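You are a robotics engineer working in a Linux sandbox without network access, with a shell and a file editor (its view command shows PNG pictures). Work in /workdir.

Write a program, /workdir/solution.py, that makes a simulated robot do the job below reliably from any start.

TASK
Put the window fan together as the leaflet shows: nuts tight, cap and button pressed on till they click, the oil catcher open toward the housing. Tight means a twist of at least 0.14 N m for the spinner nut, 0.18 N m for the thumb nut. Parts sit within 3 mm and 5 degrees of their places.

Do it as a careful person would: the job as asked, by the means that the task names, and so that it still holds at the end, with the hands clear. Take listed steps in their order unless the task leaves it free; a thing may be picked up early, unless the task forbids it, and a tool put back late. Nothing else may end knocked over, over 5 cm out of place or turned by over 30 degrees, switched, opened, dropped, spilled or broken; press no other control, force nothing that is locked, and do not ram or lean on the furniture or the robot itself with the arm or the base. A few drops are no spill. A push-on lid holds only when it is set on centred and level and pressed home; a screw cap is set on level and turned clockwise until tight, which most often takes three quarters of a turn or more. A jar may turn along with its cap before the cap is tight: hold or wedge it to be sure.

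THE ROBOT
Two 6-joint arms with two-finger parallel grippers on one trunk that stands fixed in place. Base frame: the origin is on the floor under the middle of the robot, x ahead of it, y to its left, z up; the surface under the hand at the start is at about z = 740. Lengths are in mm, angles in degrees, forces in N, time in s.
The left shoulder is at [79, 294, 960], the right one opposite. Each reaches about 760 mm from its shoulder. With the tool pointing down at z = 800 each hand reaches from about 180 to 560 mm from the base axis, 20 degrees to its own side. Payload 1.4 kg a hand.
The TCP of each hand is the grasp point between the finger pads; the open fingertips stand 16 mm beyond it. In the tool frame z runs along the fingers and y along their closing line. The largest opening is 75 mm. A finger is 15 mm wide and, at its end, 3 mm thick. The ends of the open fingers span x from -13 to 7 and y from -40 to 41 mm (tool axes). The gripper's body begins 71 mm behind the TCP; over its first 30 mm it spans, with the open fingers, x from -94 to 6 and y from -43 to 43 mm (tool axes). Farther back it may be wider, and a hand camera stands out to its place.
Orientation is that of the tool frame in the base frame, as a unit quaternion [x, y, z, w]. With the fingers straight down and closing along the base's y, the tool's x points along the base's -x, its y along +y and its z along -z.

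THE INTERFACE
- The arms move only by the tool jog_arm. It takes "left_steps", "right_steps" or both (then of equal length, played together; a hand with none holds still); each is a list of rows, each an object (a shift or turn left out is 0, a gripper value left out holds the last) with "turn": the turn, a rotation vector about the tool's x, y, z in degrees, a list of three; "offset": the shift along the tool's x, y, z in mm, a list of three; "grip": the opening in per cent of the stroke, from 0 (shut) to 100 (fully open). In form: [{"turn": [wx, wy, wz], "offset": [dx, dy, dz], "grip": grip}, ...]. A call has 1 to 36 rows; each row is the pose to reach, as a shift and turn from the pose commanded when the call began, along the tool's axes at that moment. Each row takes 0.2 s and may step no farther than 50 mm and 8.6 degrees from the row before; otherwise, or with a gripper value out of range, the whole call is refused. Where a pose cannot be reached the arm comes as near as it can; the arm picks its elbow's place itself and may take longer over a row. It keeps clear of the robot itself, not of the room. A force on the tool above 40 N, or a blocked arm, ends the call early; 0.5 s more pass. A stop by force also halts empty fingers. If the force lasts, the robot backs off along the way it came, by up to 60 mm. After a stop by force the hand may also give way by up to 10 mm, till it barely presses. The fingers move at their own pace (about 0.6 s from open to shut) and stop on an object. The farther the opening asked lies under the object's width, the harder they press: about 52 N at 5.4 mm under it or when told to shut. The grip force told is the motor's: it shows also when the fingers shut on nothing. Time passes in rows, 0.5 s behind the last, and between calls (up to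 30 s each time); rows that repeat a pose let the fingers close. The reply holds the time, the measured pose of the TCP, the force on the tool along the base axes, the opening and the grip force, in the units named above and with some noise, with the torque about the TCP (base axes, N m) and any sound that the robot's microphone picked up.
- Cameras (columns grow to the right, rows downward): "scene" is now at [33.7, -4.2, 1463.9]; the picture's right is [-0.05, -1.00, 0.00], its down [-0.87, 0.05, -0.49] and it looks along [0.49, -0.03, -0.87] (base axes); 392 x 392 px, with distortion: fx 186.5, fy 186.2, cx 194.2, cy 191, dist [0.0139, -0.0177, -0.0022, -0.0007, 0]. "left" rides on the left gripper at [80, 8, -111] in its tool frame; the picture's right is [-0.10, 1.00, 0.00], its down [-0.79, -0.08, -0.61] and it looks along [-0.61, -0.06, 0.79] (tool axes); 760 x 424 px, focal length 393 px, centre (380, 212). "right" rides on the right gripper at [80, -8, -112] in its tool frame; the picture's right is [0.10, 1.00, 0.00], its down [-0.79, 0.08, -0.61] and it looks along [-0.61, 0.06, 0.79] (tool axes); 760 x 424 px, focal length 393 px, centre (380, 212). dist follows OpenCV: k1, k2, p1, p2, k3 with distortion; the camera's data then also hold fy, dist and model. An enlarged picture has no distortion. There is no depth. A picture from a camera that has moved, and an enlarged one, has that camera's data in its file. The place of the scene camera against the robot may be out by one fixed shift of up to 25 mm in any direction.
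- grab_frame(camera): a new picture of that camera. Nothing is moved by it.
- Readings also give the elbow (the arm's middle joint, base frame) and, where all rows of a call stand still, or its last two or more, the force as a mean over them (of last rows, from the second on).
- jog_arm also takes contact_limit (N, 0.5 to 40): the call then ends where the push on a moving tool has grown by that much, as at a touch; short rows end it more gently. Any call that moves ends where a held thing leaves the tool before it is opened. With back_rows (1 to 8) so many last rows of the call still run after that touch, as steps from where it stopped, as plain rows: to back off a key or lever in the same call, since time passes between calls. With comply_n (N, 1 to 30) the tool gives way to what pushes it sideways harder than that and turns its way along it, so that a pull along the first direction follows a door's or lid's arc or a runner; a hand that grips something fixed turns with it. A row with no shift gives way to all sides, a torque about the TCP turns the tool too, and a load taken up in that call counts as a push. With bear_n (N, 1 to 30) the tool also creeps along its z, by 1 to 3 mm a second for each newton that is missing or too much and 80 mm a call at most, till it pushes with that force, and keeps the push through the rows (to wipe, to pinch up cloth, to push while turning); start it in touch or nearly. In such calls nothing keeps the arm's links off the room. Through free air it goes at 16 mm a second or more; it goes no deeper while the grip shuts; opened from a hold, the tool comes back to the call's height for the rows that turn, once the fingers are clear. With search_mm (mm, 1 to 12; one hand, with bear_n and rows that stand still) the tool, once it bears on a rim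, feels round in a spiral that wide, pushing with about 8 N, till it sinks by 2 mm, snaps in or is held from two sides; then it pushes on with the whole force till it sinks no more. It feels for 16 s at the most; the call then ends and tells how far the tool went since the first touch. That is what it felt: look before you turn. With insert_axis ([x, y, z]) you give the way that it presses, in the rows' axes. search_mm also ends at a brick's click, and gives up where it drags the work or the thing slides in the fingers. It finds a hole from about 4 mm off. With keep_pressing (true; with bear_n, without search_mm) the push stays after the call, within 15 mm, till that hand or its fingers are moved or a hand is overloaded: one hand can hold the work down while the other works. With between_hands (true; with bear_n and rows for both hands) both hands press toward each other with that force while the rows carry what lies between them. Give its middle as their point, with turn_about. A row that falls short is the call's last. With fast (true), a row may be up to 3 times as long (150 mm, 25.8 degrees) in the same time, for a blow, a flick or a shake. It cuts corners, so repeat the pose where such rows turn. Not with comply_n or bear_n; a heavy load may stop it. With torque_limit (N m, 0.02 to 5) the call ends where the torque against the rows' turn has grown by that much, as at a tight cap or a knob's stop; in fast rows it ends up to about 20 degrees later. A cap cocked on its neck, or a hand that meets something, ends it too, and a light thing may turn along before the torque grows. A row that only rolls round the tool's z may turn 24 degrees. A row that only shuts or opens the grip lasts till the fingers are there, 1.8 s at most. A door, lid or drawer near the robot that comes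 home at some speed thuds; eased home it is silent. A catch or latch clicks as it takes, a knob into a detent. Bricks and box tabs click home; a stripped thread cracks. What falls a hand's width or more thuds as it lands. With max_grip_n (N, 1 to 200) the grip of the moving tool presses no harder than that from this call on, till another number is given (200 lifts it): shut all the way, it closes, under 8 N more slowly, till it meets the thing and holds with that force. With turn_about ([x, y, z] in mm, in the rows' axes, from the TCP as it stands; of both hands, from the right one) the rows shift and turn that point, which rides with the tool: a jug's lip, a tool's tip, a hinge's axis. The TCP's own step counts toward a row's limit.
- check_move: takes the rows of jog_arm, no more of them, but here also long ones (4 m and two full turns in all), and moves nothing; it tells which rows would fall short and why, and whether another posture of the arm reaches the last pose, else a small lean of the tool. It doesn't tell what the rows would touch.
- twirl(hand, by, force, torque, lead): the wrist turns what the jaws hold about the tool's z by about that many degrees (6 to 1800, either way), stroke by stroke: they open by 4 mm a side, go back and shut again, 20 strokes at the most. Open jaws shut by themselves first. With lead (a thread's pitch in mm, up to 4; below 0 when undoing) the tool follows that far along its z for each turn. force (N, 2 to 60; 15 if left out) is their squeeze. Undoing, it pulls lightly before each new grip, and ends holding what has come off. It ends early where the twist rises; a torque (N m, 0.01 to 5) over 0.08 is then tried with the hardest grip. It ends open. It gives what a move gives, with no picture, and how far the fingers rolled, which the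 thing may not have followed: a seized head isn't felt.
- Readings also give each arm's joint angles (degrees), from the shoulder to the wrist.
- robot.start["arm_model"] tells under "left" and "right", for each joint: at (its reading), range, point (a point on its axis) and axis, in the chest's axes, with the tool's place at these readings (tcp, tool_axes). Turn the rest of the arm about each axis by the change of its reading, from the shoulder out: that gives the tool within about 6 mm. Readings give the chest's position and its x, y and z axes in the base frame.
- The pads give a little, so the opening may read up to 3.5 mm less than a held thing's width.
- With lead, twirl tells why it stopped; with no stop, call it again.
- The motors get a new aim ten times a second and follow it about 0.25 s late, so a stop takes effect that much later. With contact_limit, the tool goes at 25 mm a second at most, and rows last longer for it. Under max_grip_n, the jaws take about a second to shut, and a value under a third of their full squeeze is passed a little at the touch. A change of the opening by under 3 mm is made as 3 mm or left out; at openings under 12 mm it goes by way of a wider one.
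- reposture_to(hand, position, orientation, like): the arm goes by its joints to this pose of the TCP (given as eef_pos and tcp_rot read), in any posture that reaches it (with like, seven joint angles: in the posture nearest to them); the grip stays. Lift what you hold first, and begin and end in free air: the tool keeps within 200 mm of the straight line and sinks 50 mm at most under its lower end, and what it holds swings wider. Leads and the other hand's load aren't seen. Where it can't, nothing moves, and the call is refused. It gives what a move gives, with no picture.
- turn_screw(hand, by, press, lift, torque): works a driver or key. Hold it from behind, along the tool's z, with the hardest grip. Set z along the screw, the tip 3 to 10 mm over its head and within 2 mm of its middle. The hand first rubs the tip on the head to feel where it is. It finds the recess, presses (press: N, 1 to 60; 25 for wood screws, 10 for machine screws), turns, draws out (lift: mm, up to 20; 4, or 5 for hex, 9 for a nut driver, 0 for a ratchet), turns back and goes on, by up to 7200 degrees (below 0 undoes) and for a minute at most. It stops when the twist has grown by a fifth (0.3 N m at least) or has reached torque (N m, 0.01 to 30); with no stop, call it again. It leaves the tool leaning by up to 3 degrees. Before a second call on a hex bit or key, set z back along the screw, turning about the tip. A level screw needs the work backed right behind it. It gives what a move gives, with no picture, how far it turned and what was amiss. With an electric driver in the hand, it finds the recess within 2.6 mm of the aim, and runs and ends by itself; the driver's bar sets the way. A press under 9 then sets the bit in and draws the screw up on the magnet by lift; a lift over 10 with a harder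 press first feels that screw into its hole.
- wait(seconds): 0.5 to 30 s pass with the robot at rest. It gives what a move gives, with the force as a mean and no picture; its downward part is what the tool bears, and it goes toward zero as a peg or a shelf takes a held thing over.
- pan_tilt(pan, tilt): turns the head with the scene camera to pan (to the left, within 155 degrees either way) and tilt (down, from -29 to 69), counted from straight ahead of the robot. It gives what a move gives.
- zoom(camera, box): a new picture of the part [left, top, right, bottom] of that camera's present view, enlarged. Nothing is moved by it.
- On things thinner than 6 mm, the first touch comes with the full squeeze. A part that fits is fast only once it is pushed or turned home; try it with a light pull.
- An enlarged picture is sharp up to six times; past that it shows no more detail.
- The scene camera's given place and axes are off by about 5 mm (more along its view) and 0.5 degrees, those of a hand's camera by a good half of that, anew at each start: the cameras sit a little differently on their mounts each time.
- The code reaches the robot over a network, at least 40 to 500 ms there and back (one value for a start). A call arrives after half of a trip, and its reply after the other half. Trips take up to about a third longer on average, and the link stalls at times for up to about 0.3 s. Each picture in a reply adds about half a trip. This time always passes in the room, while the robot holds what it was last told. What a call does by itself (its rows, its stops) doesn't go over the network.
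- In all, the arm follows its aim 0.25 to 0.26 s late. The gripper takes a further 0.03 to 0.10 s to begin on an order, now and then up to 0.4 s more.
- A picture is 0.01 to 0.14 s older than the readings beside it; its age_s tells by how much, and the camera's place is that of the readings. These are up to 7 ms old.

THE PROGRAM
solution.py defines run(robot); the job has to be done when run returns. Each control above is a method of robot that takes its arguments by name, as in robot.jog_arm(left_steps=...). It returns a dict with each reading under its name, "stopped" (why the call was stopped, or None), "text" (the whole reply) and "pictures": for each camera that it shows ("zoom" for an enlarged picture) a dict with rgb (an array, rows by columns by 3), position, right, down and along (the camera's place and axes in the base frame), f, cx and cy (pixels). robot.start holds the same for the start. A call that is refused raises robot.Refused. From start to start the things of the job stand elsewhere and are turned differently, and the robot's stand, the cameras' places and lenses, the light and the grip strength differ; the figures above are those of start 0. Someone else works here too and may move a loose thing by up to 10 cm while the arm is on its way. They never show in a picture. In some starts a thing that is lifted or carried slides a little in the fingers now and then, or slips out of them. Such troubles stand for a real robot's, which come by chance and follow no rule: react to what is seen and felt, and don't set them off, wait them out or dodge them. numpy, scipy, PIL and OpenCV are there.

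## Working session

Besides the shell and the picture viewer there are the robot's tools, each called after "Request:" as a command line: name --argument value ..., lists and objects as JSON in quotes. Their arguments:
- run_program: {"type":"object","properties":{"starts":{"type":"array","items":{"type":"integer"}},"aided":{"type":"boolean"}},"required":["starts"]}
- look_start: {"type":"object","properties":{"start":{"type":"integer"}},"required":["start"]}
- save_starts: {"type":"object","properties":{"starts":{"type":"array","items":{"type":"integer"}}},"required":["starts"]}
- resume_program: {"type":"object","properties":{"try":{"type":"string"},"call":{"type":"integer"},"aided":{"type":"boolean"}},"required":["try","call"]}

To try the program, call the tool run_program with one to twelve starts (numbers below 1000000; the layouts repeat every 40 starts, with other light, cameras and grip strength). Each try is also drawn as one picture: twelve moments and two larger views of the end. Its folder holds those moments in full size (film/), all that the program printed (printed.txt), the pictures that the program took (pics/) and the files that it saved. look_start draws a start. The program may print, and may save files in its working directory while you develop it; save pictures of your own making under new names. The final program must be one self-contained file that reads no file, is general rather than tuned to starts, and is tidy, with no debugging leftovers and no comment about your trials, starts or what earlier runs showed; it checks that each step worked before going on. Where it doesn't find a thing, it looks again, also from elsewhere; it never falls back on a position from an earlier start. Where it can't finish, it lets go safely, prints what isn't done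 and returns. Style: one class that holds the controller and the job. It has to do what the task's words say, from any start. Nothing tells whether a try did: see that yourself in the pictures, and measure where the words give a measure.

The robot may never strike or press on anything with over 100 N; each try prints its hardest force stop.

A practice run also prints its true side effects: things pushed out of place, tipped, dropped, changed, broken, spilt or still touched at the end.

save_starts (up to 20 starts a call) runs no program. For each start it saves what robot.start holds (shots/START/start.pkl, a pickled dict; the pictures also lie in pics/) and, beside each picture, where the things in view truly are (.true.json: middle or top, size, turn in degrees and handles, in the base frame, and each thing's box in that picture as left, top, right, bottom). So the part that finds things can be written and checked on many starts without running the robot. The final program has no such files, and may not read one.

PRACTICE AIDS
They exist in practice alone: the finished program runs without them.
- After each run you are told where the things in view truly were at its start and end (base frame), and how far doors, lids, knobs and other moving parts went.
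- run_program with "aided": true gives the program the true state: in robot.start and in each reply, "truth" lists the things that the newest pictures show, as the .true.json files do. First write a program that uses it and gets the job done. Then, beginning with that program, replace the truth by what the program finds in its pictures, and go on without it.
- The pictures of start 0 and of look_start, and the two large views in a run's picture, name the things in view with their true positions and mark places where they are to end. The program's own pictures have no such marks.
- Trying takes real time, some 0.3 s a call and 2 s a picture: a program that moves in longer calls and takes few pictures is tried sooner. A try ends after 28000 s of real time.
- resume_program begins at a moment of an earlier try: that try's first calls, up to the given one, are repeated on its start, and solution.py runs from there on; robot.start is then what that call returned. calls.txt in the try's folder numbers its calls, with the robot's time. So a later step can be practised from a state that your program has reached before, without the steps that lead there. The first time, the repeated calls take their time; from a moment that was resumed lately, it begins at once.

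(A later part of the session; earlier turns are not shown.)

```bash
cd /workdir; ls; wc -l src/*.py; cat src/h_work.py
```

```text
__pycache__
dev
old
pics
runs
shots
solution.py
src
start0
tmp
tools
   183 src/a_geo.py
   156 src/b_shape.py
   190 src/c_things.py
   232 src/d_vision.py
   226 src/e_arm.py
   391 src/f_look.py
   109 src/g_plan.py
   371 src/h_work.py
   100 src/i_job.py
  1958 total
    # ------------------------------------------------------------ bringing things within reach

    def shove(self, arm, way, length, force):
        """Moves the tool against a drag, which it takes to be `force` at first; gives how far it got."""
        start, done, load = self.tool_at(arm, arm.planned), 0.0, push(force * way)
        with contextlib.suppress(RuntimeError):
            for _ in range(int(length / 10) + 6):
                self.move(arm, pose(way * min(done + 20, length)) @ start, load, 5)
                done = way @ (carry(arm.tool, PAD_POINT) - carry(start, PAD_POINT))
                D("  shove", done, load[:3], arm.links - arm.planned, G.r[arm.hand + "_contact_force"], level=2)  #D
                if done > length - 3:
                    break
                lags = self.strains(arm, arm.links)[:, :2] / FRICTION_LAG[:, None]
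                load[:2] += 0.8 * np.linalg.lstsq(lags, (arm.planned - arm.links) / FRICTION_LAG, rcond=None)[0]
                load[:2] *= 20 / max(20, np.linalg.norm(load[:2]))
        self.move(arm, pose(way * done) @ start)
        return done

    def easiest(self, tools, move, opening):
        """Of some tool poses that are to be shifted by `move`: the cost, the arm and the pose of the easiest."""
        costs = np.array([self.awkwardness(arm, tools, opening, self.obstacles(), 40)
                          + 0.3 * self.awkwardness(arm, pose(move + 30 * unit(move)) @ tools, opening, self.fixtures, 40)
                          for arm in self.arms])
        arm, tool = np.unravel_index(costs.argmin(), costs.shape)
        return costs.min(), self.arms[arm], tools[tool]

    def draw_housing(self):
        """Draws the housing to where all its seats are in reach, by its shaft or the near wall of its bore."""
        for _ in range(5):
            middle = self.housing.pose[:3, 3]
            move = np.array([410 + 60 * self.housing.pose[0, 1], self.fixtures[1].pose[1, 3], middle[2]]) - middle
            if np.abs(move / (14, 30, 1)).max() < 1:
                return
            way = unit(move)
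            leans = np.array([tool_down(*angles) for angles in grid(range(-30, 31, 10), range(0, 55, 5))])
            hooks = np.concatenate([pose(middle + way * out + 40 * UP) @ leans for out in (35, 45, 55)])
            hooks, pinches = hooks[clearance(hooks, gripper_balls(SHUT), [self.housing]) > 3], pose(middle + 66 * UP) @ leans
            for length, holds in itertools.product(np.linalg.norm(move) * np.array([1, 0.7, 0.4]),
                                                   (hooks, pinches) if way[0] < -0.8 and len(hooks) else (pinches,)):
                cost, arm, hold = self.easiest(holds, way * length, 22)
                if np.isfinite(cost):
                    break
            require(np.isfinite(cost), "the housing is out of reach")
            slack = free_run(hold, way, self.housing)
            D("hook", arm.hand, cost, self.reach(arm, hold)[0].round(), slack, length)  #D
            self.make_way(arm)
            self.travel(arm, shift(z=40) @ hold, 22)
            require(self.sees_housing(arm), "the housing isn't where it was")
            self.move(arm, hold)
            self.grip(arm, SHUT)
            self.move(arm, pose(way * slack) @ hold, pace=4)
            moved = pose(way * self.shove(arm, way, length, 8.0))
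            self.set_housing(moved @ self.housing.pose)
            self.move(arm, moved @ hold)
            self.grip(arm, 22)
            self.move(arm, shift(z=50) @ moved @ hold)
            self.park()
            self.watch_housing(40)
            self.survey()

    def push_board(self, board, badness):
        """Pushes a board by its edge with the shut fingers, in the way that leaves it in the least bad pose."""
        rim = np.array([(*point[:2], 8, 0) for point, _, length, _ in board_pushes() if length == 20])
        tips = np.array([tool_down(yaw, tilt) @ pose(-PAD_POINT) for yaw, tilt in grid(range(-120, 121, 15), range(0, 50, 10))])
        for point, way, length, move in sorted(board_pushes(), key=lambda p: badness(board.pose @ p[3]) + 0.05 * p[2]):
            out = board.pose[:3, np.abs(point[:2] / BOARD_HALF).argmax()]
            point, way = carry(board.pose, point), board.pose[:3, :3] @ way
            if clearance((board.pose @ move)[None], rim, [self.housing, *self.fixtures]) > 4:
                cost, arm, tool = self.easiest(pose(point - 22 * way + 9.5 * UP) @ tips[np.abs(tips[:, :3, 1] @ out) > 0.85], way * length, SHUT)
                if cost < 8:
                    break
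        else:
            raise RuntimeError("the board can't be pushed")
        D("push", arm.hand, point, way, length, cost, self.reach(arm, tool)[0].round(), to_six(move)[[0, 1, 5]])  #D
        self.make_way(arm)
        self.travel(arm, shift(z=30) @ tool, SHUT)
        self.settle(arm, tool, 4, 1.5)
        self.move(arm, pose(way * free_run(tool, way, board)) @ tool, pace=4)
        done = self.shove(arm, way, length, 2.0)
        board.pose = between(board.pose, board.pose @ move, done / length)
        self.move(arm, pose(way * done + 3 * UP) @ tool)
        self.move(arm, shift(z=40) @ arm.tool)
        self.park()
        board.pose = self.seek_flat(board, 175, 45)[1].pose
        D("board", to_six(inverse(board.home) @ board.pose)[[0, 1, 5]])  #D

    @staticmethod
    def astray(board, T):
        """How far a board is out of place, as a share of what is allowed."""
        move = to_six(inverse(board.home) @ T)
        return max(np.linalg.norm(move[:2]) / 50, abs(move[5]) / 30)

    def bring_in_reach(self, part):
        """Pushes a board nearer if a part lies too far out on it; tells whether it did."""
        base = min(map(arm_base, SIDE), key=lambda base: np.linalg.norm(base - part.pose[:3, 3]))
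        distance = np.linalg.norm((part.pose[:3, 3] - base)[:2])
        for board in self.boards:
            place = carry(inverse(board.pose), part.pose[:3, 3])
            if distance > 620 and (np.abs(place[:2]) < BOARD_HALF + 10).all() and self.station(part, part.pose).cost.min() > 5.5:
                steps = (step for step in range(10, 70, 10)
                         if self.station(part, pose(step * unit((base - part.pose[:3, 3]) * (1, 1, 0))) @ part.pose).cost.min() < 4.6)
                wanted = distance - next(steps, 60)
                self.push_board(board, lambda T: max(np.linalg.norm((carry(T, place) - base)[:2]), wanted)
                                + 8 * self.astray(board, T) ** 4)
                self.survey()
                return True
        return False

    def make_room(self):
        """Takes a small part that lies close by the housing to a free spot; tells whether none did."""
        for part in self.parts[1:]:
            if part.pose is not None and not part.band:
                above = shift(*carry(part.pose, part.middle)[:2], TABLE + 45)
                if clearance(above[None], np.zeros((1, 4)), [self.housing], 45) < min(part.radius + 25, 44):
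                    plan = self.pick(part)
                    self.put_down(plan.arm, plan.end)
                    return False
        return True

    def put_boards_back(self):
        """Pushes a board back that is too far from its place; tells whether none was."""
        for board in self.boards:
            if self.astray(board, board.pose) > 0.88:
                self.push_board(board, lambda T: max(self.astray(board, T), 0.5))
                return False
        return True

    # ------------------------------------------------------------ handling

    def approach(self, part):
        """Brings a hand over a part and looks, till what it sees suits its plan; gives that plan."""
        for _ in range(4):
            if not part.sure and (part.turns == 4 or part.doubts or self.station(part, part.pose).cost.min() > 7):
                self.inspect(self.look_at(part, (190, 260, 340)), part)
            plan = self.plan(part)
            arm, tool = plan.arm, part.pose @ plan.grasp
            self.make_way(arm)
            self.travel(arm, pose(HOVER * way_off(tool)) @ tool, part.width + 14)
            self.trim(arm)
            self.inspect(arm, part)
            change = to_six(inverse(tool) @ part.pose @ plan.grasp)
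            room = clearance((part.pose @ plan.grasp)[None], gripper_balls(part.width + 12), self.obstacles(part))
            if np.linalg.norm(change[:3]) < 15 and np.linalg.norm(change[3:]) < 8 and room > -1.5 and part.sure:
                return plan
        raise RuntimeError("it isn't clear how it lies")

    def pick(self, part):
        """Takes a part up; gives the plan for carrying it."""
        plan = self.approach(part)
        arm, tool = plan.arm, part.pose @ plan.grasp
        self.settle(arm, pose(16 * way_off(tool)) @ tool, 2.5, 6)
        self.settle(arm, tool, 2.2, 1.8)
        self.grip(arm, 0)
        D(" gripped", arm.opening, to_six(inverse(tool) @ arm.tool).round(1))  #D
        arm.held, arm.taken_at, arm.grasp = part, tool, inverse(arm.tool) @ part.pose
        arm.grasp[1, 3] -= carry(arm.grasp @ plan.grasp, PAD_POINT)[1]
        require(self.holds(arm), "the fingers missed it")
        for force in (0, 2, 4):
            self.move(arm, shift(z=25) @ tool, push(force * UP), 5)
            if self.height(arm, tool) < 10:
                D("  LIFT", force, self.height(arm, tool))  #D
                self.jiggle(arm, 1.5)
            if self.height(arm, tool) >= 10:
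                require(self.holds(arm), "it slipped out of the fingers")
                self.measure_grasp(arm)
                return plan
        raise RuntimeError("it doesn't come up")

    @staticmethod
    def holds(arm):
        return max(arm.held.width - 5, 0.6) < arm.opening < arm.held.width + 3

    def let_go(self, arm, rise=35):
        """Opens the fingers a little and draws them off upward."""
        part, tool = arm.held, arm.tool
        arm.lead, arm.bias = np.zeros((2, 6))
        arm.planned = arm.links
        self.follow(arm, [arm.links])
        arm.held = None
        self.grip(arm, part.width + 9)
        self.move(arm, pose(rise * way_off(tool)) @ tool, pace=6)

    def put_down(self, arm, tool):
        self.travel(arm, shift(z=20) @ tool)
        self.move(arm, shift(z=-3) @ tool, pace=4)
        self.let_go(arm)

    @staticmethod
    def height(arm, goal):
        return (carry(arm.tool, PAD_POINT) - carry(goal, PAD_POINT))[2]

    def jiggle(self, arm, force):
        """Tugs what the tool holds to and fro, one way after another."""
        aim, strains = arm.planned + arm.bias + arm.strain, self.strains(arm, arm.links)
        twist = 0.07 * force * (arm.held.turns < 5)
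        tugs = [push(force * turn(z=a)[:3, 0], twist * way) for a, way in zip((0, 180, 300, 120, 240, 60), (1, -1, -1, 1, 1, -1))]
        self.drive(arm, [aim + strains @ tug for tug in (*tugs, NO_LOAD) for _ in range(2)])

    def lower(self, arm, goal, floor):
        """Lowers a held part till it is `floor` mm over its seat, jiggling it where it catches; tells whether it got there."""
        mouth, clicks, forces = arm.held.engage, self.clicks, [1.2, 2.0, 3.0, 3.5, 4.0, 4.5]
        aim = height = self.height(arm, goal)
        while height > floor and self.clicks == clicks:
            aim = max(aim - (5 if height > mouth - 3 else 12), min(floor - 3, aim - 2))
            self.move(arm, shift(z=aim) @ goal, pace=3)
            before, height = height, self.height(arm, goal)
            D("  lower", aim, height, to_six(inverse(goal @ arm.grasp) @ arm.held.pose).round(1), TRUEZ(arm.held))  #D
            while height > max(floor, aim + 5, before - 1):
                if not arm.held.fastening and height < floor + 3.5 and len(forces) < 6:
                    return True
                if not self.holds(arm) or len(forces) < (6 if height > mouth - 2.5 else 1):
                    return False
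                aim = height - 5.5
                self.move(arm, shift(z=aim) @ goal)
                self.jiggle(arm, forces.pop(0))
                before, height = height, self.height(arm, goal)
                D("  jiggle", height, to_six(inverse(goal @ arm.grasp) @ arm.held.pose).round(1), TRUEZ(arm.held))  #D
        return True

    def aim_at_seat(self, arm, goal):
        """Looks at the held part and the fan; gives the tool's pose for the part at home."""
        part = arm.held
        require(self.holds(arm), "it slipped out of the fingers")
        held, seat = self.sight_fan(arm, part, self.held_guesses(arm))
        self.fan_lost = seat is None
        require(not self.fan_lost, "the fan isn't where it was")
        if held.match > 0.55:
            part.pose, arm.grasp = held.pose, inverse(arm.tool) @ held.pose
        else:
            require(self.measure_grasp(arm), "it has shifted in the fingers")
        return like(part, seat, goal @ arm.grasp) @ inverse(arm.grasp)

    def set_on(self, arm, tool):
        """Sets the held part on its seat or, if it is to be fastened, as far on as it goes freely."""
        part = arm.held
        mouth = np.c_[STUDS, (37, 37)] if part.turns == 2 else corners((-25, -25, 0), (25, 25, 26)) if part.turns == 4 else np.zeros((1, 3))
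        goal = like(part, self.housing.pose @ part.seat, tool @ arm.grasp) @ inverse(arm.grasp)
        off_the_wall = -12 * (part.turns == 4) * (goal @ arm.grasp)[:3, 2]
        self.travel(arm, pose(off_the_wall + (part.engage + 20) * UP) @ goal)
        self.trim(arm)
        goal = self.aim_at_seat(arm, goal)
        for offset in carry(turn(z=heading(goal[:3, 1])), ((0, 0, 0), (0, 0, 0), (0, 2.5, 0), (0, -2.5, 0), (2, 0, 0), (-2, 0, 0), (0, 5, 0), (0, -5, 0))):
            self.settle(arm, shift(z=part.engage + 9) @ goal, 2.5, 5, carry(arm.grasp, mouth))
            goal = pose(offset) @ self.aim_at_seat(arm, goal)
            self.settle(arm, shift(z=part.engage + 3) @ goal, 1.0, 2.5, carry(arm.grasp, mouth))
            room = clearance(shifts(on_axis(*range(8))) @ goal, gripper_balls(part.width), self.obstacles(part))
            if self.lower(arm, goal, part.engage - 3 if part.fastening else 1.2 + np.argmax(room > 0)):
                if part.fastening == "click":
                    self.press(arm, (8, 16))
                elif part.fastening:
                    self.move(arm, goal, pace=3)
                    self.jiggle(arm, 1.2)
                    D("  nut on", self.height(arm, goal), TRUEZ(part))  #D
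                self.let_go(arm, 25)
                return
        raise RuntimeError("it doesn't go on")

    def sight_seated(self, arm, part):
        """Looks at a part on the fan; gives how high it sits over its seat (infinite if it isn't on it), and that seat."""
        home = like(part, self.housing.pose @ part.seat, part.pose)
        found, seat = self.sight_fan(arm, part, [guess(part.shape, T, (2, 2, 4, 2, 2, 2), pose(carry(T, part.middle)))
                                                 for T in (part.pose, *(shifts(on_axis(0, 3, 6)) @ home))])
        if seat is None or found.match < 0.5:
            return np.inf, None
        off = carry(found.pose, part.middle) - carry(seat, part.middle)
        if part.turns > 4 and not part.band:
            sight = unit(found.pose[:3, 3] - (arm.tool @ true_mount(arm.hand, arm.errors))[:3, 3])
            off -= sight * (off[:2] @ sight[:2]) / (sight[:2] @ sight[:2] + 0.2)
        turned = np.linalg.norm(to_six(inverse(like(part, seat, found.pose)) @ found.pose)[3:])
        D(" gap", off.round(1), turned, TRUEZ(part))  #D
        if np.linalg.norm(off[:2]) > 4 or turned > 6:
            return np.inf, seat
        part.pose = shift(z=off[2]) @ home
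        return off[2], seat

    def check_seat(self, arm, part, allowed):
        """Sees that a part sits no more than `allowed` mm over its seat, if need be from other sides; gives gap and seat."""
        tool, seen = arm.tool, False
        for swerve in (0, 35, -35):
            look = shift(z=10) @ about(part.pose[:3, 3], turn(z=swerve)) @ tool
            if swerve:
                if not np.isfinite(self.awkwardness(arm, look[None], arm.opening, self.obstacles(), 0)):
                    continue
                self.travel(arm, look)
            gap, seat = self.sight_seated(arm, part)
            if gap < allowed:
                return gap, seat
            seen |= seat is not None
        if not seen:
            part.placed, self.fan_lost = False, True
            self.forget(part)
        raise RuntimeError("it doesn't sit on its seat")

    # ------------------------------------------------------------ fastening

    def press(self, arm, forces):
        """Bears down where the tool stands, ever harder, till something clicks."""
        tool = arm.tool
        for force in forces:
            if not self.clicks:
                self.follow(arm, [self.links_for(arm, shift(z=self.height(arm, tool) - 2) @ tool)] * 4, push(-force * UP))
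                D("  press", force, to_six(inverse(tool) @ arm.tool).round(1), G.r[arm.hand + "_contact_force"])  #D

    def press_home(self, part):
        """Presses on a part with the shut fingers till it clicks."""
        top = carry(part.pose, 2 * part.middle)
        tools = np.array([pose(top + 8 * UP) @ tool_down(yaw, tilt) @ shift(-1, 0, -16)
                          for yaw, tilt in grid(range(-180, 180, 20), range(0, 35, 5))])
        cost, arm, tool = self.easiest(tools, -UP, SHUT)
        require(np.isfinite(cost), "no hand can press it")
        self.make_way(arm)
        self.travel(arm, shift(z=15) @ tool, SHUT)
        self.settle(arm, tool, 1.5, 4)
        self.move(arm, shift(z=-12) @ tool, pace=3)
        self.press(arm, (12, 18, 23, 27, 31))
        self.move(arm, shift(z=-8) @ tool)
        self.move(arm, shift(z=15) @ tool)
        self.grip(arm, part.width + 14)
        require(self.clicks, "it doesn't click")
        return arm

    def twist(self, arm, axis):
        """The clockwise torque on a nut: the lesser of what the wrist tells and of what the joints' trailing shows."""
        rates = self.links_for(arm, about(axis, turn(z=-1)) @ arm.tool) - self.links_for(arm, arm.tool)
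        return min((arm.planned - arm.links) / SERVO_GIVE @ rates, arm.twist)

    def screw_home(self, part):
        """Spins a nut down with a light grip, stroke by stroke, and tightens it with a firm one."""
        arm, stroke = self.stroke_for(part)
        axis, middle, turned = (self.housing.pose @ part.seat)[:3, 3], len(stroke) // 2 - 1, 0
        D("stroke", arm.hand, len(stroke), angle(stroke[0][:3, 2], -UP))  #D
        self.make_way(arm)
        self.travel(arm, shift(z=28) @ stroke[middle], part.width + 12)
        gap, seat = self.check_seat(arm, part, part.engage)
        stroke, axis, gap, at = pose(seat[:3, 3] - axis) @ stroke, seat[:3, 3], np.clip(gap, 0, 7), middle
        for _ in range(1 + 400 // len(stroke)):
            rise = shift(z=max(gap - turned / 320, 0))
            self.regrip(arm, part, rise @ stroke[at::-1], 15)
            at, snug, arm.bias, arm.strain = 0, False, np.zeros(6), self.strains(arm, arm.links) @ BEARING
            for batch in np.array_split(range(1, len(stroke)), 1 + len(stroke) // 13):
                free = self.follow(arm, [self.links_for(arm, rise @ stroke[k]) for k in batch], BEARING, fast=True, torque_limit=0.2)
                at = np.argmin([angle(T[:3, 0], arm.tool[:3, 0]) for T in stroke])
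                D("  spin", turned + 10 * at, free, self.twist(arm, axis), G.r[arm.hand + "_wrist_torque"][2], self.height(arm, stroke[at]), TRUEZ(part), level=2)  #D
                snug = not free or self.twist(arm, axis) > 0.17
                if snug:
                    break
            turned += 10 * at
            if snug:
                self.regrip(arm, part, rise @ stroke[np.linspace(at, middle, abs(at - middle) + 1, dtype=int)], 200)
                start, at = arm.tool, middle + 2
                for degrees in range(2, 22, 2):
                    self.move(arm, about(axis, turn(z=-degrees)) @ start)
                    D("  tighten", degrees, self.twist(arm, axis), G.r[arm.hand + "_wrist_torque"][2], TRUEZ(part))  #D
                    if degrees > 4 and self.twist(arm, axis) > part.fastening + TIGHTER:
                        arm.held, arm.grasp = part, inverse(arm.tool) @ self.housing.pose @ part.seat
                        self.let_go(arm, 25)
                        return arm
        raise RuntimeError("it doesn't get tight")

    def regrip(self, arm, part, tools, squeeze):
        """Lets go of a nut, goes round it by some poses and takes it again."""
        arm.strain = np.zeros(6)
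        self.grip(arm, part.width + 10)
        if abs(self.height(arm, tools[0])) > 3:
            self.move(arm, tools[0])
        self.follow(arm, [self.links_for(arm, T) for T in tools], fast=True)
        self.trim(arm)
        self.settle(arm, tools[-1], 3.5, 3)
        self.grip(arm, 0, squeeze)
        require(abs(arm.opening - part.width) < 4, "the fingers missed it")
```

```bash
cd /workdir; cat src/i_job.py
```

```text
    # ------------------------------------------------------------ the job

    def get_ready(self):
        """Finds everything, calibrates the arms and draws the housing within reach."""
        if not self.boards:
            pan, tilt = next(self.head_turns)
            self.call("pan_tilt", pan=pan, tilt=tilt)
            picture = self.call("grab_frame", camera="scene")["pictures"]["scene"]
            self.scene = guess(None, given_pose(picture), (0.01, 0.01, 15, 0.6, 0.6, 0.01))
            self.park()
            for arm in self.arms:
                self.calibrate_mount(arm)
        self.survey()
        for arm in self.arms:
            self.calibrate_arm(arm, 5)
        self.draw_housing()
        for arm in self.arms[::-1]:
            self.calibrate_arm(arm, 8)
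        return True

    def advance(self, part):
        """Takes a part one step nearer to being fitted; tells whether it is."""
        if self.fan_lost:
            self.survey()
            self.fan_lost = False
            if not self.parts[0].placed:
                self.draw_housing()
        if not part.placed:
            if part.pose is None:
                self.search(part)
            if self.bring_in_reach(part):
                return False
            plan = self.pick(part)
            arm, self.clicks = plan.arm, 0
            if not plan.seated:
                self.put_down(arm, plan.end)
                return False
            self.watch_housing()
            self.set_on(arm, plan.end)
            self.check_seat(arm, part, part.engage if part.fastening else SEATED)
            part.placed = True
        if part.fastening and not (part.fastening == "click" and self.clicks):
            self.check_seat(self.press_home(part) if part.fastening == "click" else self.screw_home(part), part, SEATED)
        part.pose = self.housing.pose @ part.seat
        return True

    def back_off(self):
        """Puts back what a hand still holds and frees both hands."""
        for arm in self.arms:
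            part = arm.held
            with contextlib.suppress(RuntimeError):
                if part and self.holds(arm):
                    self.move(arm, shift(z=20 + part.engage * (arm.tool[2, 3] > arm.taken_at[2, 3] + 5)) @ arm.tool, pace=5)
                    self.put_down(arm, arm.taken_at)
            if arm.held:
                arm.held = None
                self.forget(part)
            with contextlib.suppress(RuntimeError):
                if arm.tool[2, 3] < TABLE + 170:
                    self.grip(arm, arm.opening + 9)
                    self.move(arm, shift(z=50) @ arm.tool)

    def persist(self, step, *arguments):
        """Repeats a step till it tells that it is done, backing off after each trouble."""
        troubles = ["it takes too many moves"]
        for _ in range(2 * ATTEMPTS):
            try:
                if step(*arguments):
                    return
            except RuntimeError as trouble:
                troubles.append(str(trouble))
                D("TROUBLE", trouble)  #D
                self.back_off()
                if len(troubles) > ATTEMPTS:
                    break
        raise RuntimeError(troubles[-1])

    def assemble(self):
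        try:
            self.persist(self.get_ready)
            with contextlib.suppress(RuntimeError):
                self.persist(self.make_room)
            for part in self.parts:
                self.persist(self.advance, part)
                part.done = True
                D("DONE", part.name, TRUEZ(part), "t", G.t)  #D
            print("The fan is put together.")
        except RuntimeError as trouble:
            print(f"Not done: {', '.join(part.name for part in self.parts if not part.done)}. With the first of these, {trouble}.")
        try:
            self.persist(self.put_boards_back)
        except RuntimeError as trouble:
            print(f"Not done: pushing a board back to its place; {trouble}.")
        for arm in self.arms * 2:
            with contextlib.suppress(RuntimeError):
                self.park(arm)


def run(robot):
    FanAssembly(robot).assemble()
```

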